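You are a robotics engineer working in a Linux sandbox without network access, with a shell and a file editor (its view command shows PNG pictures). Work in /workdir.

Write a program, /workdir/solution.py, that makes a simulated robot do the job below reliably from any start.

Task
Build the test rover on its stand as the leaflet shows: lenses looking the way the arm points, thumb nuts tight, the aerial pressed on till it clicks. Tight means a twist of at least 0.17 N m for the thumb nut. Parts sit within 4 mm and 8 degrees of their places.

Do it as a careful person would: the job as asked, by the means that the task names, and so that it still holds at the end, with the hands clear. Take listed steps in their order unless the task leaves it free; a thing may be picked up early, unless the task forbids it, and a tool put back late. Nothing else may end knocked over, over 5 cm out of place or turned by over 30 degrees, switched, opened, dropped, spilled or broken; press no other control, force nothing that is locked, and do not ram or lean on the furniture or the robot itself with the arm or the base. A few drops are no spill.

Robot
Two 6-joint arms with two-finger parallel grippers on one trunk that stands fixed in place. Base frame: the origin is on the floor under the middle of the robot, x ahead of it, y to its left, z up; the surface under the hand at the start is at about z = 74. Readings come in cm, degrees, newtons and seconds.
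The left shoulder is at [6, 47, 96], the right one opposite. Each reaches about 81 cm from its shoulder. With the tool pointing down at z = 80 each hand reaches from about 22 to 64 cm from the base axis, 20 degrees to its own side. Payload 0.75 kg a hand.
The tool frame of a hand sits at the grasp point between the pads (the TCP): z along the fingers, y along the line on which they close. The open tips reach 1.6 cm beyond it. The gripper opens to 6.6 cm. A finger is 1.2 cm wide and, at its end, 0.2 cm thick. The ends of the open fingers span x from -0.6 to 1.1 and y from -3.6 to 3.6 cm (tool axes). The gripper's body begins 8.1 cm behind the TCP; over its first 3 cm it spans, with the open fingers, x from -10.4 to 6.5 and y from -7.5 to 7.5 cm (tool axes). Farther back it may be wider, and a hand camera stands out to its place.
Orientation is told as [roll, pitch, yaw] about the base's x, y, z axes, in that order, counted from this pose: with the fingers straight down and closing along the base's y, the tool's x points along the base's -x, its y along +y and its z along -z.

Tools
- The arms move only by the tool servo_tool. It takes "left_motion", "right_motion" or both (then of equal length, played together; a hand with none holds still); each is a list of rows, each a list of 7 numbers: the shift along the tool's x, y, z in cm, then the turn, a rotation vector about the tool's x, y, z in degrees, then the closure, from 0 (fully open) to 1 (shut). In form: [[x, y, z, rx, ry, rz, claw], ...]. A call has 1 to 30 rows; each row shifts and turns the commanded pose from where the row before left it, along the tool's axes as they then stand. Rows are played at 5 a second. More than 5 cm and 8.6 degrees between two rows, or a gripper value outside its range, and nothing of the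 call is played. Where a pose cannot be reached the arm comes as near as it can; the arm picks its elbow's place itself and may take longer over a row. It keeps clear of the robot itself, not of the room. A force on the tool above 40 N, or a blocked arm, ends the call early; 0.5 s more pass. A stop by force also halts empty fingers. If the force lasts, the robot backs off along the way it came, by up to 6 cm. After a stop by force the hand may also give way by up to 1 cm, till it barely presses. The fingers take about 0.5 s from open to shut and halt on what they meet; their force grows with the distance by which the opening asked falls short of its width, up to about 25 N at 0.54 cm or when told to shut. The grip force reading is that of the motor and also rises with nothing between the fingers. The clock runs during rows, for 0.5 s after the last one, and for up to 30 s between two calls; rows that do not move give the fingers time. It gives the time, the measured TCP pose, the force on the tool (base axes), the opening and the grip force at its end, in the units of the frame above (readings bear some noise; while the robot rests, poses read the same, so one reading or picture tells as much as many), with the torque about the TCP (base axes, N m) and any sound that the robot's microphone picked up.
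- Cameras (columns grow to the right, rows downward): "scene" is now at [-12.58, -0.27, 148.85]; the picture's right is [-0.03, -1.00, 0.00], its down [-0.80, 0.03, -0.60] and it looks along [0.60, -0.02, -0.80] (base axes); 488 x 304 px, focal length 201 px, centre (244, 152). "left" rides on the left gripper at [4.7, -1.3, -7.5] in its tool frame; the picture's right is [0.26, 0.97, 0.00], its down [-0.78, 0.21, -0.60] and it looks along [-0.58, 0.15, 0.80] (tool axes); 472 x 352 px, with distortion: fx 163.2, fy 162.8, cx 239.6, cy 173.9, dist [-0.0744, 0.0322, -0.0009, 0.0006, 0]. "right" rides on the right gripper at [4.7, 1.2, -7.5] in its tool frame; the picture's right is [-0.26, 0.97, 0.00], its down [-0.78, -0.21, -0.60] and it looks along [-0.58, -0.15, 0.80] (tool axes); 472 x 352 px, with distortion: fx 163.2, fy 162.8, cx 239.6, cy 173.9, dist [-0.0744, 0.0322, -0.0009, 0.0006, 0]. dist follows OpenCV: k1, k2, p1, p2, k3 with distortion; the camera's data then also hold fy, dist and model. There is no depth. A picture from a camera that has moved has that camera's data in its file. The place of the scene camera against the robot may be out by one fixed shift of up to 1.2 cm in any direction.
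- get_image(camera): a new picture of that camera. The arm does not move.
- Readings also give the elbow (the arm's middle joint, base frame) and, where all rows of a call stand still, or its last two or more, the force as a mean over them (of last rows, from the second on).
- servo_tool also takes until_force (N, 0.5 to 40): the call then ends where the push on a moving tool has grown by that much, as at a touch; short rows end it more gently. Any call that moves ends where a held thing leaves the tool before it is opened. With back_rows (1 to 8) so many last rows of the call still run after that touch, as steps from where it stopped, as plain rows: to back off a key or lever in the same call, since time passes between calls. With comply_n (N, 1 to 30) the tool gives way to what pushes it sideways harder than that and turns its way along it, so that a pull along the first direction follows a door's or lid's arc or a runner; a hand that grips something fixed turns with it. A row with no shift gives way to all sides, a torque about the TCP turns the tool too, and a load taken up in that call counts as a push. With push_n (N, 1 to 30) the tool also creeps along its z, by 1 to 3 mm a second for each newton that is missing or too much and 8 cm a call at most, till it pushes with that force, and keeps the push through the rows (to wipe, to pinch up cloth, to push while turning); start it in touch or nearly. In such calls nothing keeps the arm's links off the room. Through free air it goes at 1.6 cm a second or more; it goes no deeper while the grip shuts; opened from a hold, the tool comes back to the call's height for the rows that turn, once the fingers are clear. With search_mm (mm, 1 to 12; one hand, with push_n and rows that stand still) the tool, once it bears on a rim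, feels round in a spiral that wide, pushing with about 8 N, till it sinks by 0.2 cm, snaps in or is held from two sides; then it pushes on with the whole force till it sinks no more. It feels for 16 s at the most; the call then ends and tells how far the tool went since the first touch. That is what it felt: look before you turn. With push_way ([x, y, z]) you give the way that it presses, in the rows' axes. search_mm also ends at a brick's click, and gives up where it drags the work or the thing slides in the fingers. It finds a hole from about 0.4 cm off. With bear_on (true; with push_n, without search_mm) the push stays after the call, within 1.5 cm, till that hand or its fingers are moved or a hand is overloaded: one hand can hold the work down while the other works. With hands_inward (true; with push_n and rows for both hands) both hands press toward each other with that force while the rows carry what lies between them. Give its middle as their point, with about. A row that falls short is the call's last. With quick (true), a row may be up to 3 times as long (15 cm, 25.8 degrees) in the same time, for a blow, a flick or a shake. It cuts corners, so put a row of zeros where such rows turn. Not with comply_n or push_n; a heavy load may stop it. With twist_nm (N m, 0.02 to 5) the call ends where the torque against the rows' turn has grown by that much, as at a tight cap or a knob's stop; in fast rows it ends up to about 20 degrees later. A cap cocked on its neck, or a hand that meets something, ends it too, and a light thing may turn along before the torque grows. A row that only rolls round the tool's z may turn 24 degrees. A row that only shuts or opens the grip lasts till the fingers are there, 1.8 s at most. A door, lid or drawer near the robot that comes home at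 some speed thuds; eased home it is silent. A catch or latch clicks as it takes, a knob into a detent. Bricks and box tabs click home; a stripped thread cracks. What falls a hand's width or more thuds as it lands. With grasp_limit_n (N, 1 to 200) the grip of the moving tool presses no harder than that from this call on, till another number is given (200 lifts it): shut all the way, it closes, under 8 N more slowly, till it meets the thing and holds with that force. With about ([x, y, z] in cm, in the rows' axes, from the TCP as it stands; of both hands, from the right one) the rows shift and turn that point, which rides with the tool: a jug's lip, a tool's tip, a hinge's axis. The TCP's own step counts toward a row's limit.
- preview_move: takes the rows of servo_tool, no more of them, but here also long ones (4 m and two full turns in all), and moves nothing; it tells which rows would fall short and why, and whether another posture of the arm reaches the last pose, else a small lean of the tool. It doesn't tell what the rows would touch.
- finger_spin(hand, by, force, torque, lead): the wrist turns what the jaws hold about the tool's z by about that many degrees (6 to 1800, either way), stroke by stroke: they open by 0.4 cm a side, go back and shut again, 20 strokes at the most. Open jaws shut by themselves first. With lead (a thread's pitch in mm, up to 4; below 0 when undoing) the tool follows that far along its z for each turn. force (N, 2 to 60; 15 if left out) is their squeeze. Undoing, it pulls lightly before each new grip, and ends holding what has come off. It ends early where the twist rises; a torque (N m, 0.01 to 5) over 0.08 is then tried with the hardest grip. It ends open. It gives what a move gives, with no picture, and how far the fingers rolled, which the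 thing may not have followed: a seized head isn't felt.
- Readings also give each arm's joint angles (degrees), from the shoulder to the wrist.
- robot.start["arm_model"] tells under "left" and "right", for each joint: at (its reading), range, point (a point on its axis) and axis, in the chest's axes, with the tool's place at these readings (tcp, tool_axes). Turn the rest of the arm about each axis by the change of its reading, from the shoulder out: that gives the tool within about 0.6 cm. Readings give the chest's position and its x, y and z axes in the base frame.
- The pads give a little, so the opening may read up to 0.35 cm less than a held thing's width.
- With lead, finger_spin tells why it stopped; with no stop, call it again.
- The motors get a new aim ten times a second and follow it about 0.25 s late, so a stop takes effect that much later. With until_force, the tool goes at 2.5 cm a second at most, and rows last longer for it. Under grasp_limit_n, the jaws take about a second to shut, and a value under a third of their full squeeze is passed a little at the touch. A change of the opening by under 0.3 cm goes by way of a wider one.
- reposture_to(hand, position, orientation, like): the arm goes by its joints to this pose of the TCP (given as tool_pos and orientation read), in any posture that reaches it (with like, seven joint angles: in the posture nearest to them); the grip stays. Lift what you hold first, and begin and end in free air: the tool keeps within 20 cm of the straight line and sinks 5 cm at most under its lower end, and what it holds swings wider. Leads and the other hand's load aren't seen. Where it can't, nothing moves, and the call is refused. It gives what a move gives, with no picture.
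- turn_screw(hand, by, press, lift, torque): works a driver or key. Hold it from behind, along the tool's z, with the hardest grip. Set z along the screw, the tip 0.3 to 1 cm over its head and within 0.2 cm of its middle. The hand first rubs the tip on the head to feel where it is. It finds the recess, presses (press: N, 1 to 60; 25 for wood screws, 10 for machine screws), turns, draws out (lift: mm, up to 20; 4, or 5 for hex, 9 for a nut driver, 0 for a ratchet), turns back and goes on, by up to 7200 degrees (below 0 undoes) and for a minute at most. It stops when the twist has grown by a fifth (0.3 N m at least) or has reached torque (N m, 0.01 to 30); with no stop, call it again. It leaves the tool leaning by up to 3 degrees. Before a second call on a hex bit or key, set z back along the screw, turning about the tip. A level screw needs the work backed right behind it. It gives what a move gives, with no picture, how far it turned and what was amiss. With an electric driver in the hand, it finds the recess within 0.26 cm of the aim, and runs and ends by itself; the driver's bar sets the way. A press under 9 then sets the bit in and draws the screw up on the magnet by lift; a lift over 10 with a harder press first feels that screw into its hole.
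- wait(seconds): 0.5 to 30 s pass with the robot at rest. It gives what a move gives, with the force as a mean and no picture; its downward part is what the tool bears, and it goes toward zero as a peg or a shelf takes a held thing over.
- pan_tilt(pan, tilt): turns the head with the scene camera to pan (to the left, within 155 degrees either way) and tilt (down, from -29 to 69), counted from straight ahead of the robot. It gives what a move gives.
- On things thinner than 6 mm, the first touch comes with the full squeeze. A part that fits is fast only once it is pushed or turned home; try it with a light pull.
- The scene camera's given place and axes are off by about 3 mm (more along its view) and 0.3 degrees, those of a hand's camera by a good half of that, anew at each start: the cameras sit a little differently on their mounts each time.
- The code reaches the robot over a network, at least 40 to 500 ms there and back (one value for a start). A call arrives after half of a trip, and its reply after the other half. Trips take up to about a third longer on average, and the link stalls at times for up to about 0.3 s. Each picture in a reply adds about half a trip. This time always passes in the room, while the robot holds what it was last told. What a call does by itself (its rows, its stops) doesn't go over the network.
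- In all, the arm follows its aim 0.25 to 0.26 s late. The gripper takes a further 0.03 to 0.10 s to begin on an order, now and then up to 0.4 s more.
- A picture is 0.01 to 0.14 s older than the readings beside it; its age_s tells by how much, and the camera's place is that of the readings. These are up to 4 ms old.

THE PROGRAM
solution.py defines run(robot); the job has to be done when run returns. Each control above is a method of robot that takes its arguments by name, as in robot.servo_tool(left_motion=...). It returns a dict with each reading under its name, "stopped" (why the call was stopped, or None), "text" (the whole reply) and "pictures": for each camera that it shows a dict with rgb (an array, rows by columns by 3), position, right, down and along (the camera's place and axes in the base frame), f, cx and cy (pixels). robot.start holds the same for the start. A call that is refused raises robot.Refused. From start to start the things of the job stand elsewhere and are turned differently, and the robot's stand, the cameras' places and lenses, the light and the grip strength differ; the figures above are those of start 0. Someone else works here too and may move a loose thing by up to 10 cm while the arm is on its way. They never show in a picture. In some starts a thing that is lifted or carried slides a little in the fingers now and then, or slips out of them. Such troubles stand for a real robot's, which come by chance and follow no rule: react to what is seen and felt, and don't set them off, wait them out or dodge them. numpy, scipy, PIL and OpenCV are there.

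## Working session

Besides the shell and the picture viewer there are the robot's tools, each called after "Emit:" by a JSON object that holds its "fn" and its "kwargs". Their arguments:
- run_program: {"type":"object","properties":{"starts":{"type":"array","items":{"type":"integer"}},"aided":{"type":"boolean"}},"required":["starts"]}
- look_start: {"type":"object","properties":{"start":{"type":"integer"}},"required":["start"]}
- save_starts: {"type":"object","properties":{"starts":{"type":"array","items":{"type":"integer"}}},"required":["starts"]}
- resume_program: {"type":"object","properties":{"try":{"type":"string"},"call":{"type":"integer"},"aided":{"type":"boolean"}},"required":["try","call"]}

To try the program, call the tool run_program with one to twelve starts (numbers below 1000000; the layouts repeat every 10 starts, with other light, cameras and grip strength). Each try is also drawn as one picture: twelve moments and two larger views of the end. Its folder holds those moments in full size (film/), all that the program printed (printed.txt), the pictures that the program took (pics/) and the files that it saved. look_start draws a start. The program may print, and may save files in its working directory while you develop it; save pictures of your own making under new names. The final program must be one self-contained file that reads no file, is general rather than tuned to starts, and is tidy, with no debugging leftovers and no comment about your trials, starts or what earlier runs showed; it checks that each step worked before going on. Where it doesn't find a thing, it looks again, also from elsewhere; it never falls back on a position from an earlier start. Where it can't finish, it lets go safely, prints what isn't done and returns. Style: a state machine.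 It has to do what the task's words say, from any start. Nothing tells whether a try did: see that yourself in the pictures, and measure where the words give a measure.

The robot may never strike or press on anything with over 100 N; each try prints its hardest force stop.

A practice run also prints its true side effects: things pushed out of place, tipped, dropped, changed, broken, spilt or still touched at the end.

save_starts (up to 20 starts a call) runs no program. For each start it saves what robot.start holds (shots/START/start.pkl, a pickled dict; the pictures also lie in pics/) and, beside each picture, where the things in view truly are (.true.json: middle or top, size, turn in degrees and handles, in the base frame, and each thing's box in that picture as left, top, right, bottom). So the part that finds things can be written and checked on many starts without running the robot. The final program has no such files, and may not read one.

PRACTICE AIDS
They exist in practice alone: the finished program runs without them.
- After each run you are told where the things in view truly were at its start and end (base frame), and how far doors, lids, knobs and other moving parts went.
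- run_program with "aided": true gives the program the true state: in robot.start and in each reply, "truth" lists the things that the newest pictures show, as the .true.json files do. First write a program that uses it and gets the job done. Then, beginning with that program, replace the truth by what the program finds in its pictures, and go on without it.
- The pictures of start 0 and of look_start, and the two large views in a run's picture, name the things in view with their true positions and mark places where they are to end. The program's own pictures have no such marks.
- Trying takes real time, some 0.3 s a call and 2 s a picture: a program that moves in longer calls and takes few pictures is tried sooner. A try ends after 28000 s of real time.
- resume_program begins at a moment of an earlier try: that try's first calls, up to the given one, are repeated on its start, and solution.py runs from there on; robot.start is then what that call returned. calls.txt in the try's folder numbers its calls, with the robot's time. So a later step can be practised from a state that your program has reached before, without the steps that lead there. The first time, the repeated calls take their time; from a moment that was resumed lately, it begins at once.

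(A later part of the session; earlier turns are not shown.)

```bash
cd /workdir; cat src/70_plan.py src/55_parts.py
```

```text
# ---------------------------------------------------------------- planning

STAND_OFF = 6
HERE, SEAT, REST, AIR = range(4)
Station = namedtuple("Station", "role pose cost")
# One hand takes the part with this grip and opening, and brings it to the station.
Stage = namedtuple("Stage", "arm grip width station")


class Trouble(Exception):
    """A step did not work."""


def lift_for(world, part, pose):
    """How far a part has to go up from a pose till it is clear of all else."""
    heights = np.arange(3, 9)
    points = carry(frame(position=np.outer(heights, EZ)) @ pose, part.shape.hull)
    return heights[(clearance(world.obstacles(part), points, 0, 1.5) - 0.1 * heights).argmax()]


def hand_gaps(bodies, tools, widths, enough=1):
    centres = hand_balls(0)[:, :3] + np.multiply.outer(widths, (hand_balls(1) - hand_balls(0))[:, :3])
    return clearance(bodies, carry(tools, centres), hand_balls(0)[:, 3], enough)


def crowding(gaps, least=0.05):
    return np.where(gaps > least, 4 * np.clip(1 - gaps, 0, 1) ** 3, np.inf)


def resting_poses(world, part, least, ghosts=(), lying=False):
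    """Poses in which a part can be left on the mat with at least this much room round it."""
    shape, poses, (beds, chances) = part.shape, [], part.shape.beds
    bed = np.eye(4) if part.kind.stands and not lying else beds[(beds[:, 2, :3] @ part.pose[2, :3] + 2 * chances).argmax()]
    beds = turn(EZ, np.arange(0, 360 / len(part.kind.twins) if bed[2, 2] == 1 else 360, 45)) @ shift(*-carry(bed, shape.middle)[:2]) @ bed
    bodies = world.obstacles(part)[1:] + list(ghosts)
    for y, bed in itertools.product(range(-42, 43, 6), beds):
        spots = frame(position=[(x, y + d, 0) for x in range(-20, 10 if abs(y) > 26 else 3, 2) for d in (-2, 0, 2)]) @ bed
        points = carry(spots, shape.hull)
        room = clearance(bodies, np.concatenate([points, points + 3 * EZ], 1), 0, 5)
        room = np.minimum(room, 3 * np.minimum(points[..., :2] - MAT_SPAN[0], MAT_SPAN[1] - points[..., :2]).min((1, 2)))
        if room.max() > least:
            poses.append(spots[room.argmax()])
    return poses


def vacant(world, part, poses):
    """Those of the poses that no other loose part is near."""
    others = [other for other in world.loose if other is not part]
    return [twin for pose in poses if clearance(others, carry(pose, part.shape.edges), 0, 1) > 0.5
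            for twin in pose @ part.kind.twins]


class Planner:
    """Finds the cheapest way for a part to one of its seats, by way of other grips where need be.

    Between two grips the part stands on the mat or goes from hand to hand. Costs are first
    guessed from reach alone; those along the best way are then worked out, till it stays the best.
    """

    def __init__(self, world, part, seats=(), ghosts=()):
        self.world, self.part, self.holder = world, part, world.holder(part)
        self.bodies, self.ghosts, self.seats = world.obstacles(part), list(ghosts), len(seats)
        self.grips, self.widths, self.grip_costs = part.kind.grips
        for grip in part.shunned:
            unlike = angle_between(self.grips, grip) / 30 + norm(self.grips[:, :3, 3] - grip[:3, 3], axis=1) / 3
            self.grip_costs = self.grip_costs + 4 * np.exp(-unlike ** 2)
        if self.holder:
            self.grips = np.concatenate([self.grips, [self.holder.grip]])
            self.widths, self.grip_costs = np.r_[self.widths, self.holder.width], np.r_[self.grip_costs, np.inf]
        self.stations, self.costs = [], np.zeros((0, 2, len(self.grips)), np.float32)
        self.checked, self.paired = set(), set()
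        self.add([Station(HERE, part.pose, 0)] + [Station(SEAT, seat, 0) for seat in seats])

    def add(self, stations):
        self.stations += stations
        guesses = [[self.guess(arm, station) for arm in self.world.arms] for station in stations]
        self.costs = np.concatenate([self.costs, np.float32(guesses)])

    def guess(self, arm, station):
        tools, costs = station.pose @ self.grips, np.full(len(self.grips), np.inf)
        if station.role == AIR:
            fitting = tools[:, :3, 2] @ unit((self.world.other(arm).root - arm.root)[:3, 3]) > 0.45
            costs[fitting] = 0
        else:
            sight = unit(tools[:, :3, :3] @ arm.mount[:3, 3])[:, 2]
            fitting = (tools[:, 2, 2] < 0.1) & (sight > 0)
            costs[fitting] = (2 * (1 - sight ** 2) + 2 * (1 + tools[:, 2, 2]) + abs(tools[:, 2, 1]))[fitting]
        costs[fitting] += strain(arm.solve(tools[fitting]))
        return costs

    def check(self, index):
        """Works out the costs at a station, with the ways in and out and what stands round it."""
        station = self.stations[index]
        bodies = self.bodies + (self.ghosts if station.role == SEAT or not self.seats else [])
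        lift = 0 if station.role == AIR else lift_for(self.world, self.part, station.pose)
        for arm, costs in zip(self.world.arms, self.costs[index]):
            live = np.flatnonzero(np.isfinite(costs))
            tools, gaps = station.pose @ self.grips[live], np.ones(len(live))
            held = np.isinf(self.grip_costs[live])
            least, lifts = np.where(held, -0.3, 0.05), np.where(held, 0.6, 1)[:, None] * lift * EZ
            joints, openings = arm.solve(tools), np.minimum(self.widths[live] + PLAY, WIDE_OPEN)
            for back, up in ((0, 0), (STAND_OFF, 0), (0, 1), (2, 0), (4, 0), (0, 0.5)):
                now = np.flatnonzero((gaps > least) & np.isfinite(costs[live]))
                moved = frame(position=up * lifts[now]) @ tools[now] @ shift(z=-back)
                gaps[now] = np.minimum(gaps[now], hand_gaps(bodies, moved, openings[now]))
                there = arm.solve(moved)
                swing = abs(there - joints[now]).max(1)
                costs[live[now]] += 0.3 * strain(there) + np.where(swing < 50, 0, np.inf)
            costs[live] += crowding(gaps, least)
        self.checked.add(index)

    @cached_property
    def pairs(self):
        """The costs of two grips at once."""
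        points, ways = np.float32(self.grips[:, :3, 3]), np.float32(self.grips[:, :3, 2])
        facing = ways @ ways.T
        return np.where((cdist(points, points) > 2.5) & (facing < 0.3), 1 + facing, np.float32(np.inf))

    def pair(self, giver):
        own = hand_balls(self.widths[giver] + PLAY)
        for taker in np.flatnonzero(np.isfinite(self.pairs[giver])):
            other = hand_balls(self.widths[taker] + PLAY)
            gaps = cdist(carry(self.grips[giver], own[:, :3]), carry(self.grips[taker], other[:, :3]))
            self.pairs[giver, taker] += crowding((gaps - own[:, 3:] - other[:, 3]).min() / 2.5, 0.3)
        self.paired.add(giver)

    def stopovers(self):
        shape, bodies = self.part.shape, self.bodies
        kind = self.part.kind
        seats = [self.world.seat(job) for job in self.world.open_steps()[0] if job.kind is kind]
        rests = (resting_poses(self.world, self.part, 1.5) if kind.stands
                 else vacant(self.world, self.part, kind.homes + (seats if len(seats) > 1 else [])))
        stations = [Station(REST, pose, 5) for pose in rests]
        if self.part.pose[2, 2] < 0.7:
            stations += [Station(REST, pose, 7) for pose in resting_poses(self.world, self.part, 2.5, lying=True)]
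        if kind is NUT:
            return stations
        middle = (self.world.arms[0].root + self.world.arms[1].root)[:3, 3] / 2
        for ahead, height, yaw in ((30, 15, 0), (34, 16, 45), (38, 20, 22), (32, 23, 67)):
            for rotation in Rotation.create_group("O").as_matrix():
                pose = (shift(middle[0] + ahead, middle[1], height) @ turn(EZ, yaw) @ turn(EY, yaw / 2)
                        @ frame(rotation) @ shift(*-shape.middle))
                if clearance(bodies, carry(pose, shape.hull), 0, 3) > 2.5:
                    stations.append(Station(AIR, pose, 8 + height / 10))
        return stations

    def regrip(self, held):
        """From the costs of holding the part, those after a regrip, and where each comes from."""
        arrive, found = self.costs + held, []
        spots = np.unique(np.round(carry(self.grips, 0.7 * EZ) / 3), axis=0, return_inverse=True)[1]
        for index, station in enumerate(self.stations):
            if station.role == REST:
                found.append((index, *np.unravel_index(arrive[index].argmin(), held.shape)))
            for side in (0, 1) if station.role == AIR else ():
                live = np.flatnonzero(np.isfinite(arrive[index, side]))
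                live = live[np.argsort(arrive[index, side, live])]
                found += [(index, side, grip) for grip in live[np.sort(np.unique(spots[live], return_index=True)[1])[:4]]]
        after, origins = np.full_like(held, np.inf), np.zeros(held.shape + (3,), int)
        for index, side, grip in found:
            costs = self.costs[index] + (arrive[index, side, grip] + self.stations[index].cost)
            if self.stations[index].role == AIR:
                costs[side], costs[1 - side] = np.inf, costs[1 - side] + self.pairs[grip]
            better = costs < after
            after[better], origins[better] = costs[better], (index, side, grip)
        return after + np.float32(self.grip_costs), origins

    def cheapest(self, regrips):
        """The cost of the best way with so many regrips, and its stations, arms and grips."""
        while True:
            held, trail = self.costs[0] + np.float32(self.grip_costs), []
            if self.holder:
                held[:], held[self.world.arms.index(self.holder), -1] = np.inf, 0
            for _ in range(regrips):
                held, origins = self.regrip(held)
                trail.append(origins)
            totals = self.costs[1:1 + self.seats] + held
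            if np.isinf(totals).all():
                return np.inf, []
            way = [np.add(np.unravel_index(totals.argmin(), totals.shape), (1, 0, 0))]
            for origins in reversed(trail):
                way.insert(0, origins[tuple(way[0][1:])])
            stations = {index for index, _, _ in way} - self.checked
            givers = {grip for index, _, grip in way if self.stations[index].role == AIR} - self.paired
            if not stations and not givers:
                return totals.min(), way
            for index in stations:
                self.check(index)
            for giver in givers:
                self.pair(giver)

    def route(self, most=3):
        """The cost and the stages of the best way."""
        best = np.inf, []
        if not self.holder:
            self.check(0)
        for regrips in range(most + 1):
            if regrips == 1:
                self.add(self.stopovers())
            best = min(best, self.cheapest(regrips), key=lambda found: found[0])
            if best[0] < 15 * (regrips + 1):
                break
        return best[0], [Stage(self.world.arms[side], self.grips[grip], self.widths[grip], self.stations[index])
                         for index, side, grip in best[1]]


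def pick_cost(world, part, pose):
    """The cost of taking a part from a pose when its turn has come."""
    ghosts, planner = world.ghosts_before(part.kind), Planner(world, Part(part.kind, pose))
    gone = [other for other in world.loose if any(other.kind is ghost.kind for ghost in ghosts)]
    planner.bodies = world.obstacles(part, *gone) + ghosts
    planner.check(0)
    return (planner.costs[0] + planner.grip_costs).min()


def in_the_way(world, part):
    """Whether a loose part would hinder the steps before its own, or be shut in by them."""
    gap = clearance(world.ghosts_before(part.kind), carry(part.pose, part.shape.edges), 0, 6)
    return gap < 0.6 or gap < 6 and pick_cost(world, part, part.pose) > 11


def unsteady(world):
    """The legs that balance on their wheels, in the order in which to save them.

    A touch on the mat topples those that stand on it, and they fall worst near its edge.
    """
    def safety(leg):
        return leg.centre[2] + leg.shape.low[2] - leg.shape.middle[2] < -0.5, min(MAT_SPAN[1] - (leg.centre[0], abs(leg.centre[1])))

    return sorted((part for part in world.loose
                   if part.kind is LEG and part.pose[2, 2] > 0.98 and not LEG.at_home(part.pose) and not part.moves), key=safety)


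def rake_line(world, nut):
    """A frame just behind a nut at the back of the stand. Its x leads to the nearest place that a hand gets at."""
    x, y, z = nut.centre
    places = [(np.clip(x, 9.5, 10) if z > 0.5 else x, y + side * far) for far in range(4, 32, 3) for side in SIDES]
    to_x, to_y = next((place for place in places if abs(place[1]) < 24
                       and pick_cost(world, nut, shift(place[0] - x, place[1] - y) @ nut.pose) < 8), (10, -22))
    return shift(x, y, max(z - 0.3, 0.3)) @ turn(EZ, np.degrees(np.arctan2(to_y - y, to_x - x))) @ shift(-2.8)


def free_path(world, arm, goal):
    """Joint angles by way of which an arm gets to the goal without touching anything."""
    def shortfall(stops):
        joints = np.vstack([np.linspace(a, b, 3 + int((abs(b - a) / (1.5, 1.5, 2, 4, 4, 8)).sum()))
                            for a, b in zip(stops, stops[1:])])
        gaps = world.room(arm, joints, 2.5)
        gone = np.r_[0, norm(np.diff(arm.balls(joints, True)[0], axis=0), axis=2).mean(1).cumsum()]
        return (np.minimum(np.minimum(gaps[0] + 0.2 * gone, gaps[-1] + 0.2 * (gone[-1] - gone)), 2.5) - gaps).max()

    start, up = arm.joints, np.array([0, -1, -0.3, 0, 0, 0])
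    ways = [[start, goal]] + [[start, start + a * up, goal + b * up, goal] for a, b in sorted(
        itertools.product((3, 7, 12, 20), repeat=2), key=sum)]
    ways += [[start] + [np.clip(end + RANDOM.uniform(0, 15) * up + RANDOM.normal(0, (5, 4, 8, 10, 12, 10)),
                                LOWEST, HIGHEST) for end in (start, goal)] + [goal] for _ in range(60)]
    shortfalls = []
    for way in ways:
        shortfalls.append(shortfall(way))
        if shortfalls[-1] < 0.3:
            break
    if min(shortfalls) > 1.8:
        raise Trouble("no free path")
    return ways[np.argmin(shortfalls)][1:]


def vantage(world, arm, point, distance, before=()):
    """Joint angles from which the hand's camera has a clear sight of a point, away from places before.

    The other arm is taken to make room, unless it holds something, which it may lower.
    """
    directions = unit(EZ + RANDOM.normal(0, (0.4, 0.4, 0), (120, 3)) * RANDOM.choice((1, 3), (120, 1)))
    eyes, rays = point + distance * directions, point + directions[:, None] * np.c_[3:int(distance)]
    other = world.other(arm)
    postures = [other.joints, other.solve(shift(z=-3.5) @ other.tool)] if other.part else [PARKED]
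    others, sizes = other.balls(postures[0])
    hidden = ((clearance(world.obstacles(arm.part, other.part), rays, 0, 1) < 0.5)
              | [(cdist(ray, others) - sizes).min() < 1 for ray in rays])
    costs = 5 * hidden + (sum(7 * np.exp(-norm(eyes - eye, axis=1) / 14) for eye in before) + 5 * (1 - directions[:, 2]))
    cameras = np.array([shift(*eye) @ inverse(upright(direction)) for eye, direction in zip(eyes, directions)])
    tools = cameras[:, None] @ turn(EZ, range(0, 360, 20)) @ turn(EX, 158) @ inverse(arm.mount)
    joints = arm.solve(tools)
    costs = (costs[:, None] + strain(joints) + abs(joints - arm.joints).max(-1) / 60 + 3 * tools[..., 0, 1] ** 2
             + np.where((tools[..., 2, 3] > distance / 2) & (strain(joints) < 3), 0, np.inf)).ravel()
    for goal in joints.reshape(-1, 6)[np.argsort(costs)[:np.isfinite(costs).sum()]]:
        if all(world.room(arm, goal[None], 3, joints)[0] > 2.5 for joints in postures):
            return goal
    return None


def widest_swing(world, nut, opening):
    """The arm, and its tool's poses about the nut, for the best clockwise stroke round the nut's axis."""
    found = []
    for arm, tilt in itertools.product(world.arms, range(-60, 61, 10)):
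        height = -0.1 + 0.85 * np.cos(np.radians(tilt)) + 0.7 * abs(np.sin(np.radians(tilt)))
        grips = shift(z=height) @ turn(EZ, -np.arange(0, 720, 6)) @ turn(EY, 180 + tilt) @ PAD @ shift(z=-0.8)
        tools = shift(*nut.pose[:3, 3]) @ grips
        joints = arm.solve(tools)
        good = ((strain(joints) < 4) & (abs(np.gradient(joints, axis=0)).max(1) < 16)
                & (hand_gaps(world.obstacles(nut), shift(z=0.2) @ tools, opening) > 0.25))
        ends = np.flatnonzero(np.diff(np.r_[0, good, 0])).reshape(-1, 2)
        found += [(min(last - first, 40) - abs(tilt) / 8, arm, grips[first:last][:46]) for first, last in ends]
    merit, arm, grips = max(found, key=lambda swing: swing[0], default=(0, None, ()))
    if len(grips) < 5:
        raise Trouble("no room to turn the nut")
    return arm, grips


# ---------------------------------------------------------------- the parts and the leaflet's steps

# A place where two fingers can hold a part: its middle, the line of closing, its width and a cost.
Hold = namedtuple("Hold", "point line width cost")
PAD = shift(-0.3, 0, 0)
PLAY = 1.1
# The cost of a hold with the very tips, for where there is no room for any other.
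LAST_RESORT = 5.5


def across(line, width, points, cost=0):
    return [Hold(np.array(point, float), line, width, cost) for point in points]


def around(width, points, cost=0, step=15, slant=0):
    lines = (turn(EZ, np.arange(0, 360 if slant else 180, step)) @ turn(EY, slant))[:, :3, 0]
    return [hold for line in lines for hold in across(line, width, points, cost)]


class Kind:
    """A kind of part: how it can be held, the turn that leaves it the same, and how deep it goes in.

    It may stand safely on the mat, have holders, or stay proud of its place till it is driven home.
    """

    def __init__(self, name, solids, holds, same_after, depth, stands=False, homes=(), proud=0):
        self.name, self.shape, self.holds = name, Shape(solids), holds
        self.twins, self.round = turn(EZ, np.arange(0, 360, same_after)), same_after < 90
        self.thinnest = min(hold.width for hold in holds)
        self.depth, self.stands, self.homes, self.proud = depth, stands, list(homes), proud

    def at_home(self, pose):
        return any(norm((home - pose)[:3, 3]) < 0.5 and pose[2, 2] > 0.99 for home in self.homes)

    @cached_property
    def grips(self):
        """Poses of the tool in the part's frame, with the widths and costs of these grips."""
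        poses, widths, costs, alone = [], [], [], [Body(self.name, self.shape, np.eye(4))]

        def touches(tools, width):
            balls = hand_balls(width)
            return clearance(alone, carry(tools, balls[:, :3]), balls[:, 3] * 1.1, 0.5) < 0.05

        for hold, (depth, cost) in itertools.product(self.holds, ((0.2, 0), (0.7, 0.5), (1.2, 1.5))):
            if hold.cost == LAST_RESORT and depth < 1:
                continue
            tilts = np.arange(0, 360, 7.5 if len(self.holds) <= 12 or hold.cost in (0, LAST_RESORT) else 15)
            closing = frame(position=hold.point) @ inverse(upright(hold.line)) @ turn(EX, (90, -90))
            tools = (closing[:, None] @ turn(EY, tilts) @ PAD @ shift(z=-depth)).reshape(-1, 4, 4)
            tools = tools[~touches(tools, hold.width + 0.4)]
            errors = frame(position=[(0.45, 0, 0.2), (-0.35, 0, 0.2)])[:, None]
            tight = touches(tools @ errors, hold.width + 0.4).any(0) | touches(tools, hold.width + PLAY + 0.4)
            poses += list(tools)
            widths += [hold.width] * len(tools)
            costs += list(hold.cost + cost + 3 * tight)
        return np.array(poses), np.array(widths), np.array(costs, float)


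class Part(Body):
    def __init__(self, kind, pose):
        super().__init__(kind.name, kind.shape, pose)
        self.kind, self.job, self.fast, self.shunned = kind, None, not kind.proud, []
        self.misses = self.moves = self.pushes = 0
        self.proven = False


CHASSIS = Kind("chassis", chassis_model(),
               across(EY, 0.3, [(x, y * 4.85, 3.3) for x in (-2.6, 2.6) for y in SIDES])
               + across(EX, 0.3, [(x * 9.85, y * 2.7, 3.3) for x in SIDES for y in SIDES], 4), 360, 1.1, True)
LEG = Kind("wheel leg", leg_model(),
           around(2.15, [(0, -3.9, 1.1)]) + across(EZ, 2.7, [(0, -4.1, 0.5)], 2)
           + across(EY, 2.7, [(1.6 * x, -3.9, 1.6 * z - 4.8) for x, z, _ in turn(EZ, range(0, 360, 45))[:, :3, 0]], 3),
           360, 2.0, homes=[shift(4 + 0.8 * x, y, 8.27) @ turn(EZ, 90 * x) for x in SIDES for y in (24, 32, 40)])
BATTERY = Kind("battery", battery_model(),
               across(EY, 3.6, [(0, 0, 1.9)]) + across(EY, 3.6, [(x * 1.9, 0, 2.3) for x in (-1, 0, 1)], 1.5)
               + across(EZ, 2.9, [(x * 1.9, 0, 1.43) for x in (-1, 0, 1)], 2), 180, 0.7, True)
COMPUTER = Kind("computer", computer_model(),
                across(EY, 4.2, [(0, 0, 1.5)]) + across(EX, 5.2, [(0, 0, 1.5)], 1)
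                + across(EY, 4.2, [(x * 1.5, 0, 1.9) for x in (-1, 0, 1)], 1.5) + across(EX, 5.2, [(0, 0, 1.9)], 2)
                + across(EZ, 2.9, [(0, 0, 1.43)], 2), 180, 0.7, True)
CORER = Kind("coring arm", arm_model(),
             around(1.8, [(0, -2.1, 1.2)]) + around(1.8, [(0, -6, 1)], 3, 30)
             + across(EZ, 2.85, [(0, -2.1, 0.83)], 1) + across(EX, 1.3, [(0, -0.3, 0.3)], 4)
             + across(EZ, 0.93, [(0, -4.07, 1.28)], 1) + across(EY, 0.96, [(0, 0, -1.45)], 2)
             + across(EZ, 2.44, [(0, 0, -0.69)], 4), 360, 1.9,
             homes=shift(-17, -14, 3.14) @ turn(EZ, range(0, 360, 90)))
DECK = Kind("deck", deck_model(),
            across(EX, 2.65, [(0, 0, 1.4)]) + across(EY, 2.3, [(0, 0, 1.4)])
            + across(EZ, 0.35, [(x * 3.6, y * 5.7, 0.19) for x in SIDES for y in SIDES], 6), 360, 1.9, True)
NUT = Kind("thumb nut", nut_model(), around(2.45, [(0, 0, 1.2)]) + around(2.45, [(0, 0, 1.45)], 2)
           + around(2.5, [(0, 0, 1.45)], LAST_RESORT, slant=15) + across(EZ, 1.8, [(0, 0, 0.9)], 5),
           30, 0.95, True, proud=0.46)
WING = Kind("solar wing", wing_model(),
            across(EX, 3, [(0, 0, 0.9)]) + across(EY, 2.1, [(0, 0, 1.1)], 1)
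            + across(EZ, 0.2, [(x * 5.1, y, 0.36) for x in SIDES for y in (-2.3, -4)] + [(0, -6, 0.36)], 5),
            360, 1.4,
            homes=[shift(0.38 * x - 5.3, y, 1.65) @ turn(EZ, 90 * x) for x in SIDES for y in (-24.5, -39)])
MAST = Kind("mast", mast_model(),
            around(1.4, [(0, 0, 4.6)], 0, 30) + around(1.4, [(0, 0, 8.4)], 1, 30)
            + around(1.8, [(0, 0, 10.1)], 3, 45), 90, 1.6, homes=[shift(-17, 16)])
WHIP = Kind("red aerial", whip_model(),
            around(1.55, [(0, 0, 1.1)]) + around(0.4, [(0, 0, 4.5)], 6, 30), 30, 0.65, homes=[shift(-17, -8)], proud=0.25)
DISH = Kind("dish", dish_model(), around(1.35, [(0, 0, 2.5)]) + around(5, [(0, 0, 4.3)], 2, 30), 30, 1.3,
            homes=[shift(-17, -1)])
HEAD = Kind("camera head", head_model(),
            across(EX, 2.8, [(0, 0, 2.7)], 1) + across(EY, 5.4, [(0, 0, 2.3)])
            + across(EX, 3.6, [(0.4, y * 1.7, 2.3) for y in SIDES], 2)
            + across(EZ, 2, [(0, y * 2, 2.26) for y in SIDES], 3), 360, 1.2, True)

# A part's place: the kind of part that it goes onto (none for the stand), and its pose on that.
Job = namedtuple("Job", "kind onto x y z yaw")
LEAFLET = [
    [Job(CHASSIS, None, *STAND_AT, 4.5, -90)],
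    [Job(LEG, CHASSIS, x, y * 5.53, 3.88, 90 + 90 * y) for x in (-7.8, 0, 7.8) for y in SIDES],
    [Job(BATTERY, CHASSIS, -4, 0, 0.4, 0), Job(COMPUTER, CHASSIS, 3.8, 0, 0.4, 0)],
    [Job(CORER, CHASSIS, 10.53, 0, 3.88, 90)],
    [Job(DECK, CHASSIS, 0, 0, 4.49, 0)],
    [Job(NUT, CHASSIS, x * 8.6, 0, 4.87, 0) for x in SIDES],
    [Job(WING, DECK, 0, y * 5.38, 1.78, 90 + 90 * y) for y in SIDES],
    [Job(MAST, DECK, 5, -3, 0.4, 0), Job(WHIP, DECK, -4.5, -3.4, 0.4, 0), Job(DISH, DECK, -4.5, 3.02, 0.4, 0)],
    [Job(HEAD, MAST, 0, 0, 10.4, 0)]]
```

```bash
cd /workdir; cat src/65_find.py src/50_arm.py
```

```text
# ---------------------------------------------------------------- finding things

# For each paint, as logarithms against the mat: brightness, red less green, yellow less blue;
# then the scatter of the brightness, and that of the colour along and across its own hue.
TINTS = np.array([
    (0, 0.1, 0.2, 1.5, 1, 1), (-0.05, 0, 0, 0.3, 0.025, 0.02), (0.42, 0.05, 0.11, 0.2, 0.025, 0.025),
    (0.4, 0.07, 0.13, 0.4, 0.04, 0.025), (0.4, 0.06, 0.09, 0.45, 0.035, 0.025), (-1, 0.06, 0.09, 0.6, 0.045, 0.03),
    (0.15, 0.25, 1.1, 0.5, 0.5, 0.06), (0.2, 0.21, 1.1, 0.5, 0.35, 0.06), (0, 0.58, 1, 0.6, 0.45, 0.12),
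    (-0.5, 1.15, 0.7, 0.45, 0.35, 0.1), (-0.35, -0.7, 0.28, 0.45, 0.32, 0.07), (-0.1, -0.3, -0.6, 0.4, 0.3, 0.06),
    (-0.25, -0.1, -0.5, 0.5, 0.38, 0.05), (-0.1, 0.11, 0.21, 0.4, 0.15, 0.04), (-0.35, 0.065, 0.1, 0.2, 0.03, 0.025)])
GREY = np.array([0.055, 0.1])
LOOSE, VIEWED = spread(5, 0.35), spread(0.2, 0.15)
Sighting = namedtuple("Sighting", "score sure backing pose doubt evidence")


def find_bench(picture, bodies):
    """The pose of the robot's base on the bench, from the yellow stand in the scene camera's picture."""
    camera = camera_pose(picture)
    view, found = View(picture, camera), []
    _, red, yellow = np.moveaxis(view.tones, -1, 0)
    _, _, stats, middles = cv2.connectedComponentsWithStats(np.uint8((yellow > 0.2) & (abs(red) < 0.4 * yellow)))
    for ray in view.rays(middles[1 + np.argsort(-stats[1:, 4])[:4]]):
        stand = camera[:3, 3] + ray * (MAT_HEIGHT + 4 - camera[2, 3]) / ray[2]
        for _ in range(3):
            view.pose = shift(*STAND_AT, 4) @ shift(*-stand) @ camera
            Fit([view], spread((0.3, 0.3, 2), (2, 3, 1))).run(Contour(view, bodies, (), 1, 6))
            contour = Fit([view], spread((0.1, 0.1, 1), 1)).run(Contour(view, bodies, (), 1, 6))
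            found.append((contour.backing()[0] + contour.backing(bodies[1])[0], camera @ inverse(view.pose)))
        backing, bench = max(found, key=lambda pair: pair[0])
        if backing > 1.1:
            return inverse(frame((upright(bench[:3, 2]) @ bench)[:3, :3], bench[:3, 3]))
    return None


class Evidence:
    """The odds of each paint at every other pixel of a view, and what known bodies put there."""

    def __init__(self, view, bodies):
        self.view, self.bodies = view, []
        self.rays = view.rays(np.moveaxis(np.mgrid[:view.size[1]:2, :view.size[0]:2][::-1], 0, -1) + 0.5)
        self.depth = np.where(view.open[::2, ::2], np.inf, 0)
        self.paint = np.full(self.depth.shape, UNKNOWN)
        for body in bodies:
            self.cover(body)
        light = np.log(cv2.resize(np.float32(view.rgb), self.depth.shape[::-1], interpolation=cv2.INTER_AREA) + 10)
        tint, plain = light @ MIX.T, np.isin(self.paint, (MAT, TABLE, WHITE))
        tint -= np.median(np.vstack([tint[0, :1], tint[plain] - TINTS[self.paint[plain], :3]]), axis=0)
        odds = []
        for mean, scatter in TINTS.reshape(-1, 2, 3):
            a, b = unit(mean[1:] - GREY)
            off = (tint - np.float32(mean)) @ np.float32(np.array([EX, (0, a, -b), (0, b, a)]) / scatter)
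            odds.append((1 + (off * off).sum(-1) / 7) ** -5 / np.float32(scatter.prod()))
        self.odds = np.log(odds / np.max(odds, axis=0) + 0.03)
        self.odds[UNKNOWN] = -0.7
        # Slate is what black looks like where it faces the light.
        self.odds[SLATE] = np.maximum(self.odds[SLATE], self.odds[BLACK] - 0.1)

    def cast(self, body):
        """The pixels at which a body would show, with its depths and paints there."""
        sight = body.centre - self.view.centre
        room = sight @ sight - body.shape.radius ** 2
        rows, columns = np.nonzero((self.rays @ sight > np.sqrt(abs(room))) | (room < 0))
        scene = Scene([body], self.view.centre)
        depth, met = scene.cast(self.rays[rows, columns])
        front = depth < self.depth[rows, columns]
        return (rows[front], columns[front]), depth[front], scene.paint[met[front]]

    def cover(self, body):
        where, depth, paint = self.cast(body)
        self.depth[where], self.paint[where] = depth, paint
        self.bodies.append(body)

    def gains(self, paint, where):
        return self.odds[(paint, *where)] - self.odds[(self.paint[where], *where)]

    def quick_scores(self, shape, poses):
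        """How much better each pose of a shape explains the colours, less what spills over its outline."""
        directions, points, paints, areas = shape.sights
        local = np.float32(inverse(self.view.pose) @ poses)
        sight = np.einsum("ni,nij->nj", carry(local, shape.middle), local[:, :3, :3])
        nearest = (sight @ directions.T).argmin(1)
        x, y, z = (local[:, :3, :3] @ points[nearest] + local[:, :3, 3:]).swapaxes(0, 1)
        where = tuple(np.clip((v / np.maximum(z, 0.1) * self.view.focal + middle + 0.5) / 2, 0, size - 1).astype(int)
                      for v, middle, size in zip((y, x), self.view.middle[::-1].tolist(), self.depth.shape))
        gains = self.gains(paints[nearest], where) * (np.sqrt(x * x + y * y + z * z) < self.depth[where] + 0.3)
        return (gains[:, :60].mean(1) - 0.8 * np.maximum(gains[:, 60:], 0).mean(1)) * areas[nearest]

    def seeds(self, kind, count):
        """Poses in which a part would show its paints at pixels that nothing explains yet."""
        shape, pixels = kind.shape, tuple(np.indices(self.depth.shape))
        points, _, paints = shape.faces
        own, ground = np.unique(paints), self.view.centre[:2] - self.rays[..., :2] * (self.view.centre[2] - 2) / self.rays[..., 2:]
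        near = (ground > TABLE_SPAN[0]).all(-1) & (ground < TABLE_SPAN[1]).all(-1) & (self.rays[..., 2] < -0.3)
        odd = np.array([cv2.erode(np.uint8(near & (self.depth > 0) & (self.gains(paint, pixels) > 0.6)), np.ones((2, 2)))
                        for paint in own])
        if not odd.any():
            return np.zeros((0, 4, 4))
        blobs = cv2.connectedComponents(odd.reshape(-1, odd.shape[2]))[1][odd.reshape(-1, odd.shape[2]) > 0]
        paint, rows, columns = np.nonzero(odd)
        weights = np.bincount(blobs)[blobs] ** -0.3 * self.gains(own[paint], (rows, columns)) ** 2
        weights /= np.bincount(paint, weights)[paint]
        chosen = RANDOM.choice(len(blobs), count, p=weights / weights.sum())
        spots = np.array([RANDOM.choice(points[paints == each], count) for each in own])[paint[chosen], range(count)]
        beds, chances = shape.beds
        lying, manner = beds[RANDOM.choice(len(beds), count, p=chances)], RANDOM.random(count)
        lying[manner < 0.3] = shift(z=-shape.low[2])
        lying[manner > 0.8] = screw(RANDOM.normal((0, 0, 0, 0, 0, 4), (0.5, 0.5, 0, 0, 0, 3), (count, 6))[manner > 0.8]) @ lying[manner > 0.8]
        poses = frame(position=np.outer(RANDOM.random(count) < 0.3, -EZ)) @ turn(EZ, RANDOM.uniform(0, 360, count)) @ lying
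        spots, rays = (poses @ np.c_[spots, np.ones(count)][..., None])[:, :3, 0], self.rays[rows[chosen], columns[chosen]]
        return frame(position=self.view.centre - spots + rays * (spots - self.view.centre)[:, 2:] / rays[:, 2:]) @ poses


def ground_under(points):
    return np.where(((points[..., :2] > MAT_SPAN[0]) & (points[..., :2] < MAT_SPAN[1])).all(-1), 0, -1)


def distinct(kind, poses, count, degrees=35):
    """The first so many poses that differ from those before them."""
    centres, left, chosen = carry(poses, kind.shape.middle), np.ones(len(poses), bool), []
    while left.any() and len(chosen) < count:
        chosen.append(left.argmax())
        angles = angle_between((poses[chosen[-1]] @ kind.twins)[:, None], poses).min(0)
        left &= (angles > degrees) | (norm(centres - centres[chosen[-1]], axis=1) > kind.shape.radius / 2)
    return poses[chosen]


def flipped(shape, pose):
    middle = shape.faces[0].mean(0)
    return pose @ shift(*middle) @ turn(np.eye(3), 180) @ shift(*-middle)


def likely_poses(kind, seeds, evidence):
    """The poses that explain the colours best, from seeds that are improved in rounds."""
    shape = kind.shape

    def scores(poses):
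        corners = carry(poses, shape.hull[:25])
        gaps = (corners[..., 2] - ground_under(corners)).min(1)
        total = sum(each.quick_scores(shape, poses) for each in evidence)
        return total - abs(total) * np.interp(gaps, (-2, -0.3, 0.3, 1.5, 12), (1, 0, 0, 0.1, 0.2))

    if not len(seeds):
        return seeds
    poses = seeds[np.argsort(-scores(seeds))[:600]]
    for size, count in ((1, 24), (0.8, 20), (0.6, 16), (0.5, 12), (0.35, 10), (0.25, 8), (0.15, 8)):
        poses = distinct(kind, poses, count)
        twists = size * RANDOM.normal(0, (0.12, 0.12, 0.25, 0.6, 0.6, 0.3), (len(poses), 50, 6))
        twists[:, 0], twists[:, :20, (0, 1, 5)] = 0, 0
        centres = frame(position=carry(poses, shape.middle))[:, None]
        tries = centres @ screw(twists) @ inverse(centres) @ poses[:, None]
        merits = scores(tries.reshape(-1, 4, 4)).reshape(len(poses), -1)
        poses = tries[range(len(poses)), merits.argmax(1)][np.argsort(-merits.max(1))]
    return distinct(kind, poses, 4)


def at_rest(kind, pose):
    """The pose near this one in which the part sits in its holder or lies flat, if there is one."""
    centre = carry(pose, kind.shape.middle)
    for home in kind.homes:
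        homes = home @ kind.twins
        if norm(carry(home, kind.shape.middle) - centre) < 1 and angle_between(homes, pose).min() < 47:
            return homes[angle_between(homes, pose).argmin()]
    beds, chances = kind.shape.beds
    ups = beds[:, 2, :3] @ pose[:3, :3].T
    for up in ups[(chances > 0.02) & (ups[:, 2] > 0.96)]:
        flat = shift(*centre) @ upright(up) @ shift(*-centre) @ pose
        points = carry(flat, kind.shape.edges)
        lowest, levels = points[:, 2].min(), ground_under(points[points[:, 2] < points[:, 2].min() + 0.1])
        if abs(lowest - levels.max()) < 0.7 and np.mean(levels == levels.max()) > 0.5:
            return shift(z=levels.max() - lowest) @ flat
    return None


def bore_seen(view, pose):
    """From -1 to 1, how well a dark spot shows where a nut's bore would. Its outline is much alike from all sides."""
    facing = unit(view.centre - pose[:3, 3]) @ pose[:3, 2]
    ring = np.vstack([np.zeros(3), 0.58 * turn(EZ, range(0, 360, 45))[:, :3, 0]]) + 1.8 * (facing > 0) * EZ
    middle, *tones = cv2.remap(view.tones, np.float32([view.project(carry(pose, ring))[0]]), None, cv2.INTER_LINEAR)[0, :, 0]
    return np.clip((sorted(tones)[2] - middle) / 0.05 - 0.4, -1, 1) * np.interp(abs(facing), (0.35, 0.7), (0, 1))


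def examine(kind, pose, doubt, evidence):
    """Fits a part's edges from this pose on, and tells how well the pictures bear it out."""
    part = Part(kind, pose)
    fit = Fit([part] + [each.view for each in evidence], block_diag(doubt, *[VIEWED] * len(evidence)))
    for reach, shares, finest in ((7, (1, 0.7, 0.5), 1), (4, (2, 1, 0.5), 0.9), (3, (1, 0), 0.8)):
        contours = [Contour(each.view, [part], each.bodies, reach) for each in evidence]
        fit.settle(contours, shares, finest)
    score, tally, pose = 0, np.zeros(5), part.pose
    shown = [inverse(each.view.pose) @ pose for each in evidence]
    fit.undo()
    for each, contour, local in zip(evidence, contours, shown):
        where, _, paint = each.cast(Part(kind, each.view.pose @ local))
        gain, (backing, count) = each.gains(paint, where).sum(), contour.backing()
        score += gain + 8 * (contour.support - 0.4) @ (0.4 + 0.6 * contour.contrast)
        if kind is NUT:
            score += len(paint) * bore_seen(each.view, each.view.pose @ local)
        tally += backing * count, count, each.odds[(paint, *where)].sum(), gain, len(paint)
    backing, (odds, gain) = tally[0] / (tally[1] + 3), tally[2:4] / (tally[4] + 5)
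    DEV.append((backing, odds, gain, tally[1]))  # DEV
    points, normals, _ = kind.shape.faces
    buried = np.mean(clearance(evidence[0].bodies[1:], carry(pose, points - 0.1 * normals)[::10, None], 0, 1) < 0)
    sure = backing > 0.6 and odds > -1.3 and gain > max(2.4 - 3 * backing, 0) and buried < 0.2
    return Sighting(score * (1 - buried), sure, backing, pose, fit.doubt[:6, :6], evidence)


def sight(kind, evidence, expected=()):
    """The best sighting of one more part of this kind, or None."""
    found, shape = [], kind.shape

    def clearest(pose):
        merits = [each.quick_scores(shape, pose[None])[0] / norm(each.view.centre - pose[:3, 3]) for each in evidence]
        return [evidence[n] for n in np.argsort(merits)[-3:] if merits[n] > 0]

    def note(sighting, credit):
        credit *= np.interp(sighting.pose[2, 2], (-1, -0.3, 0.9, 1), (0.92, 1, 1, 1.05))
        found.append(sighting._replace(score=credit * sighting.score))

    def consider(poses, views=None):
        for pose in poses:
            some = views or clearest(pose)
            if some:
                note(examine(kind, pose, LOOSE, some), 0.92)
                rest = at_rest(kind, found[-1].pose)
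                if rest is not None:
                    note(examine(kind, rest, RESTING, some), 1)

    def best():
        return max(found, key=lambda sighting: (sighting.sure, sighting.score), default=None)

    for home, some in zip(kind.homes, map(clearest, kind.homes)):
        sighting = some and examine(kind, home, RESTING, some)
        if sighting and sighting.sure:
            note(sighting, 1.05)
            if sighting.backing > 0.75:
                return sighting
    consider(expected)
    if kind.round:
        spots = np.mgrid[tuple(slice(*ends, 0.5) for ends in TABLE_SPAN.T)].reshape(2, -1).T
        poses = frame(position=np.c_[spots, ground_under(spots)])
        consider(distinct(kind, poses[np.argsort(-sum(each.quick_scores(shape, poses) for each in evidence))], 4))
    for again in range(3):
        seeds = np.concatenate([each.seeds(kind, 6000 // len(evidence)) for each in evidence])
        for sighting in found if again == 2 else ():
            seeds = seeds[norm(carry(seeds, shape.middle) - carry(sighting.pose, shape.middle), axis=1) > 5]
        consider(likely_poses(kind, seeds, evidence))
        if found and best().sure:
            break
    if found and kind is NUT:
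        middle = shift(*carry(best().pose, shape.middle))
        consider(distinct(kind, middle @ frame(Rotation.create_group("I").as_matrix()) @ shift(*-shape.middle), 30, 25),
                 best().evidence)
        consider([best().pose])
    elif found:
        pivots, views = frame(position=RANDOM.uniform(shape.low, shape.high, (80, 1, 3))), best().evidence
        turned = best().pose @ pivots @ frame(Rotation.create_group("O").as_matrix()[1:]) @ inverse(pivots)
        consider(likely_poses(kind, turned.reshape(-1, 4, 4), views), views)
        x, y, _ = carry(best().pose, shape.middle)
        standing = frame(position=RANDOM.normal((x, y, -shape.low[2]), (1, 1, 0), (900, 3))) @ turn(EZ, np.arange(900))
        consider(likely_poses(kind, standing @ shift(*-shape.middle[:2]), views)[:2], views)
        consider(flipped(shape, best().pose), views)
    return best()
DEV = []  # DEV


# ---------------------------------------------------------------- the arms

UPPER_ARM, FOREARM, HAND, ELBOW_SET = 30.59, 30.0, 19.98, 11.25
LOWEST = np.array([-100, -95, 24, -165, 10, -168])
HIGHEST = np.array([100, 69, 150, 165, 121, 168])
JOINT_ENDS = LOWEST - 5, np.array([174, 69.9, 177, 174, 125.5, 174])
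PARKED = np.array([0, -25, 100, 0, 100, 0.])
WIDE_OPEN = 6.6
# A joint stays this far behind its aim for friction, and by so much for each N m of weight.
FRICTION = np.array([0.2, 0.65, 0.5, 0.16, 0.25, 0.25])
SAG = np.array([0, -0.17, -0.15, -0.8, -0.65, 0])
# A joint pulls with so many N m for each degree that it is off its aim.
STIFFNESS = np.array([1.2, 3, 3, 0.85, 1, 0.25])


def links(joints):
    """The frames of upper arm, forearm and tool, counted from the shoulder."""
    waist, shoulder, elbow, roll, wrist, spin = np.moveaxis(joints, -1, 0)
    upper = turn(EZ, waist) @ turn(EY, shoulder + ELBOW_SET)
    fore = upper @ shift(z=UPPER_ARM) @ turn(EY, elbow - ELBOW_SET) @ turn(EZ, roll)
    return upper, fore, fore @ shift(z=FOREARM) @ turn(EY, wrist) @ turn(EZ, spin) @ shift(z=HAND)


def joints_for(tool):
    """The joint angles that bring the tool to a pose, or stretch the arm toward it."""
    x, y, z = np.moveaxis(tool[..., :3, 3] - HAND * tool[..., :3, 2], -1, 0)
    span = np.sqrt(x * x + y * y + z * z)
    waist, slant = np.arctan2(y, x), np.arccos(z / span)
    upper, fore = (np.arccos(np.clip((a * a + span * span - b * b) / (2 * a * span), -1, 1))
                   for a, b in ((UPPER_ARM, FOREARM), (FOREARM, UPPER_ARM)))
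    upper, fore = slant - upper - np.radians(ELBOW_SET), slant + fore
    x, y, z = np.moveaxis(tool[..., :3, :3], (-2, -1), (0, 1))
    x, y = np.cos(waist) * x + np.sin(waist) * y, np.cos(waist) * y - np.sin(waist) * x
    x, z = np.cos(fore) * x - np.sin(fore) * z, np.sin(fore) * x + np.cos(fore) * z
    return np.degrees(np.stack([waist, upper, fore - upper, np.arctan2(y[2], x[2]),
                                np.arccos(np.clip(z[2], -1, 1)), np.arctan2(z[1], -z[0])], -1))


def loads(joints):
    """The torques of the arm's own weight on its joints, in N m."""
    waist, shoulder, elbow, roll, wrist, _ = np.radians(np.moveaxis(joints, -1, 0))
    out, up = np.sin(shoulder + elbow), np.cos(shoulder + elbow)
    on_elbow = 3.4 * out + 0.8 * (out * np.cos(wrist) + up * np.sin(wrist) * np.cos(roll))
    return np.stack([0 * waist, on_elbow + 5.7 * np.sin(shoulder + np.radians(ELBOW_SET)), on_elbow,
                     -0.8 * out * np.sin(wrist) * np.sin(roll),
                     0.8 * (up * np.sin(wrist) + out * np.cos(wrist) * np.cos(roll)), 0 * waist], -1)


def strain(joints):
    """A cost that grows toward the ends of the joints' ranges, and is endless beyond them."""
    room = np.minimum(joints - LOWEST, HIGHEST - joints)
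    cost = (np.maximum(1 - room / (10, 8, 24, 60, 15, 25), 0) ** 2).sum(-1)
    return np.where(room.min(-1) > 0, 4 * cost, np.inf)


def finger_balls():
    balls = []
    for z in (1.5, 1.1, 0.6, 0, -0.7, -1.5, -2.5, -3.7, -5.2, -7):
        radius, half = min(0.12 + 0.155 * (1.65 - z), 1.3), min(0.6 + 0.31 * (1.65 - z), 2.85)
        balls += [(0.25 + side * (half - radius), 1.15 * radius, z, 1.15 * radius) for side in (-1, 0, 1)]
    return np.array(balls)


FINGER_BALLS = finger_balls()
HAND_BALLS = np.array(
    [(x, 2.2 * y, -9, 1.2) for x in (-2.1, 1.2) for y in (-3, -2, -1, 1, 2, 3)]
    + [(-0.45, 2.7 * y, -10.6, 2.6) for y in (-2, -1, 1, 2)]
    + [(5.2, y, -9.2, 1.5) for y in (-1.3, 1.3)] + [(-8.3, y, -11.8, 3.1) for y in (-1, 1)]
    + [(-4.6, 0, -12.5, 3), (0, 0, -13.5, 4), (0, 0, -17, 3.8), (0, 0, -20, 3.8)])
FOREARM_BALLS = np.array([(0, 0, z, 3.8) for z in (0, 5, 10, 15, 20, 25)])


def hand_balls(width):
    """Balls (x, y, z, radius) that cover the hand at this opening, in the tool's frame."""
    finger = FINGER_BALLS + (0, width / 2, 0, 0)
    return np.vstack([finger, finger * (1, -1, 1, 1), HAND_BALLS])


def camera_pose(picture):
    axes = np.transpose([picture["right"], picture["down"], picture["along"]])
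    return frame(Rotation.from_matrix(axes).as_matrix(), picture["position"])


class Arm:
    """One arm: its readings, and the errors by which its true pose differs from them.

    The rows of `errors` are the joints' offsets, their give under load, and twists of the arm's
    root, of the camera on its mount and of the tool. The last holds only near the present posture.
    """

    DRIFT = spread(0.35, 0.1)
    DOUBT = block_diag(np.diag([1, 1, 1, 9, 4, 7]), np.diag([1e-6, 0.01, 0.03, 0.5, 0.5, 1e-6]),
                       spread(0.5, 1.1), spread(0.2, 0.17), DRIFT)

    def __init__(self, side, start, base):
        self.side, self.shoulder = side, shift(6, 47 if side == "left" else -47, 96)
        self.mirror = (-1, 1, 1, -1, 1, -1) if side == "left" else 1
        self.root, self.errors = base @ self.shoulder, np.zeros((5, 6))
        self.read(start)
        self.mount = inverse(self.shoulder @ links(self.joints)[2]) @ camera_pose(start["pictures"][side])
        self.aim, self.claw, self.heading = self.joints, 0.0, np.zeros(6)
        self.seen_at, self.strays = self.joints, np.inf
        self.part = self.grip = None

    def read(self, reply):
        angles = Rotation.from_euler("xyz", reply[self.side + "_orientation"], degrees=True)
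        tool = frame(angles.as_matrix() * (-1, 1, -1), reply[self.side + "_tool_pos"])
        self.joints = joints_for(inverse(self.shoulder) @ tool)
        self.width = reply[self.side + "_gripper_width"]

    def read_picture(self, picture):
        self.joints = joints_for(inverse(self.shoulder) @ camera_pose(picture) @ inverse(self.mount))

    def frames(self, joints, errors=None):
        """The true frames of forearm, tool and camera on the bench."""
        offsets, give, root, mount, drift = np.moveaxis(self.errors if errors is None else errors, -2, 0)
        _, fore, tool = links(joints + offsets + give * loads(joints))
        root = self.root @ screw(root)
        tool = root @ tool @ screw(drift)
        return root @ fore, tool, tool @ self.mount @ screw(mount)

    @property
    def tool(self):
        return self.frames(self.joints)[1]

    @property
    def parked(self):
        return abs(self.joints - PARKED)[:3].max() < 8

    def solve(self, tool):
        """The readings at which the tool truly has this pose on the bench."""
        offsets, give, root, _, drift = self.errors
        joints = joints_for(inverse(self.root @ screw(root)) @ tool @ inverse(screw(drift))) - offsets
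        joints -= give * loads(joints)
        return (joints + 180) % 360 - 180

    def aim_for(self, joints, change):
        """The aim that brings joints, which move by this change, to these angles."""
        return joints + SAG * loads(joints) + FRICTION * np.tanh(change / (0.3 * FRICTION))

    def sway(self, link, pivot):
        """How the tool (1) or the camera (2) twists about a pivot with each of the errors."""
        nudged = self.errors + 1e-5 * np.eye(30).reshape(30, 5, 6)
        motions = self.frames(self.joints, nudged)[link] @ inverse(self.frames(self.joints)[link])
        return np.c_[motions[:, (2, 0, 1), (1, 2, 0)], carry(motions, pivot) - pivot].T / 1e-5

    def slack(self, swing=3, share=1.0):
        """The doubt of a held part's pose, in the tool's axes: it may slide, and swing about the pads."""
        gearing = np.eye(6)
        gearing[3:, :3] = skew((0.3, 0, 0.7) - carry(inverse(self.grip), self.part.shape.middle))
        return gearing @ (share * spread((2, 0, 3), (0.14, 0.07, 0.14)) + spread((0, swing, 0), 0)) @ gearing.T

    def balls(self, joints, laden=False):
        """Centres and radii of balls that cover hand and forearm and, if laden, what the hand holds."""
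        fore, tool, _ = self.frames(joints)
        hand = hand_balls(self.width)
        if laden and self.part:
            hand = np.vstack([hand, np.pad(carry(inverse(self.grip), self.part.shape.hull), ((0, 0), (0, 1)))])
        return (np.concatenate([carry(tool, hand[:, :3]), carry(fore, FOREARM_BALLS[:, :3])], -2),
                np.r_[hand[:, 3], FOREARM_BALLS[:, 3]])
```

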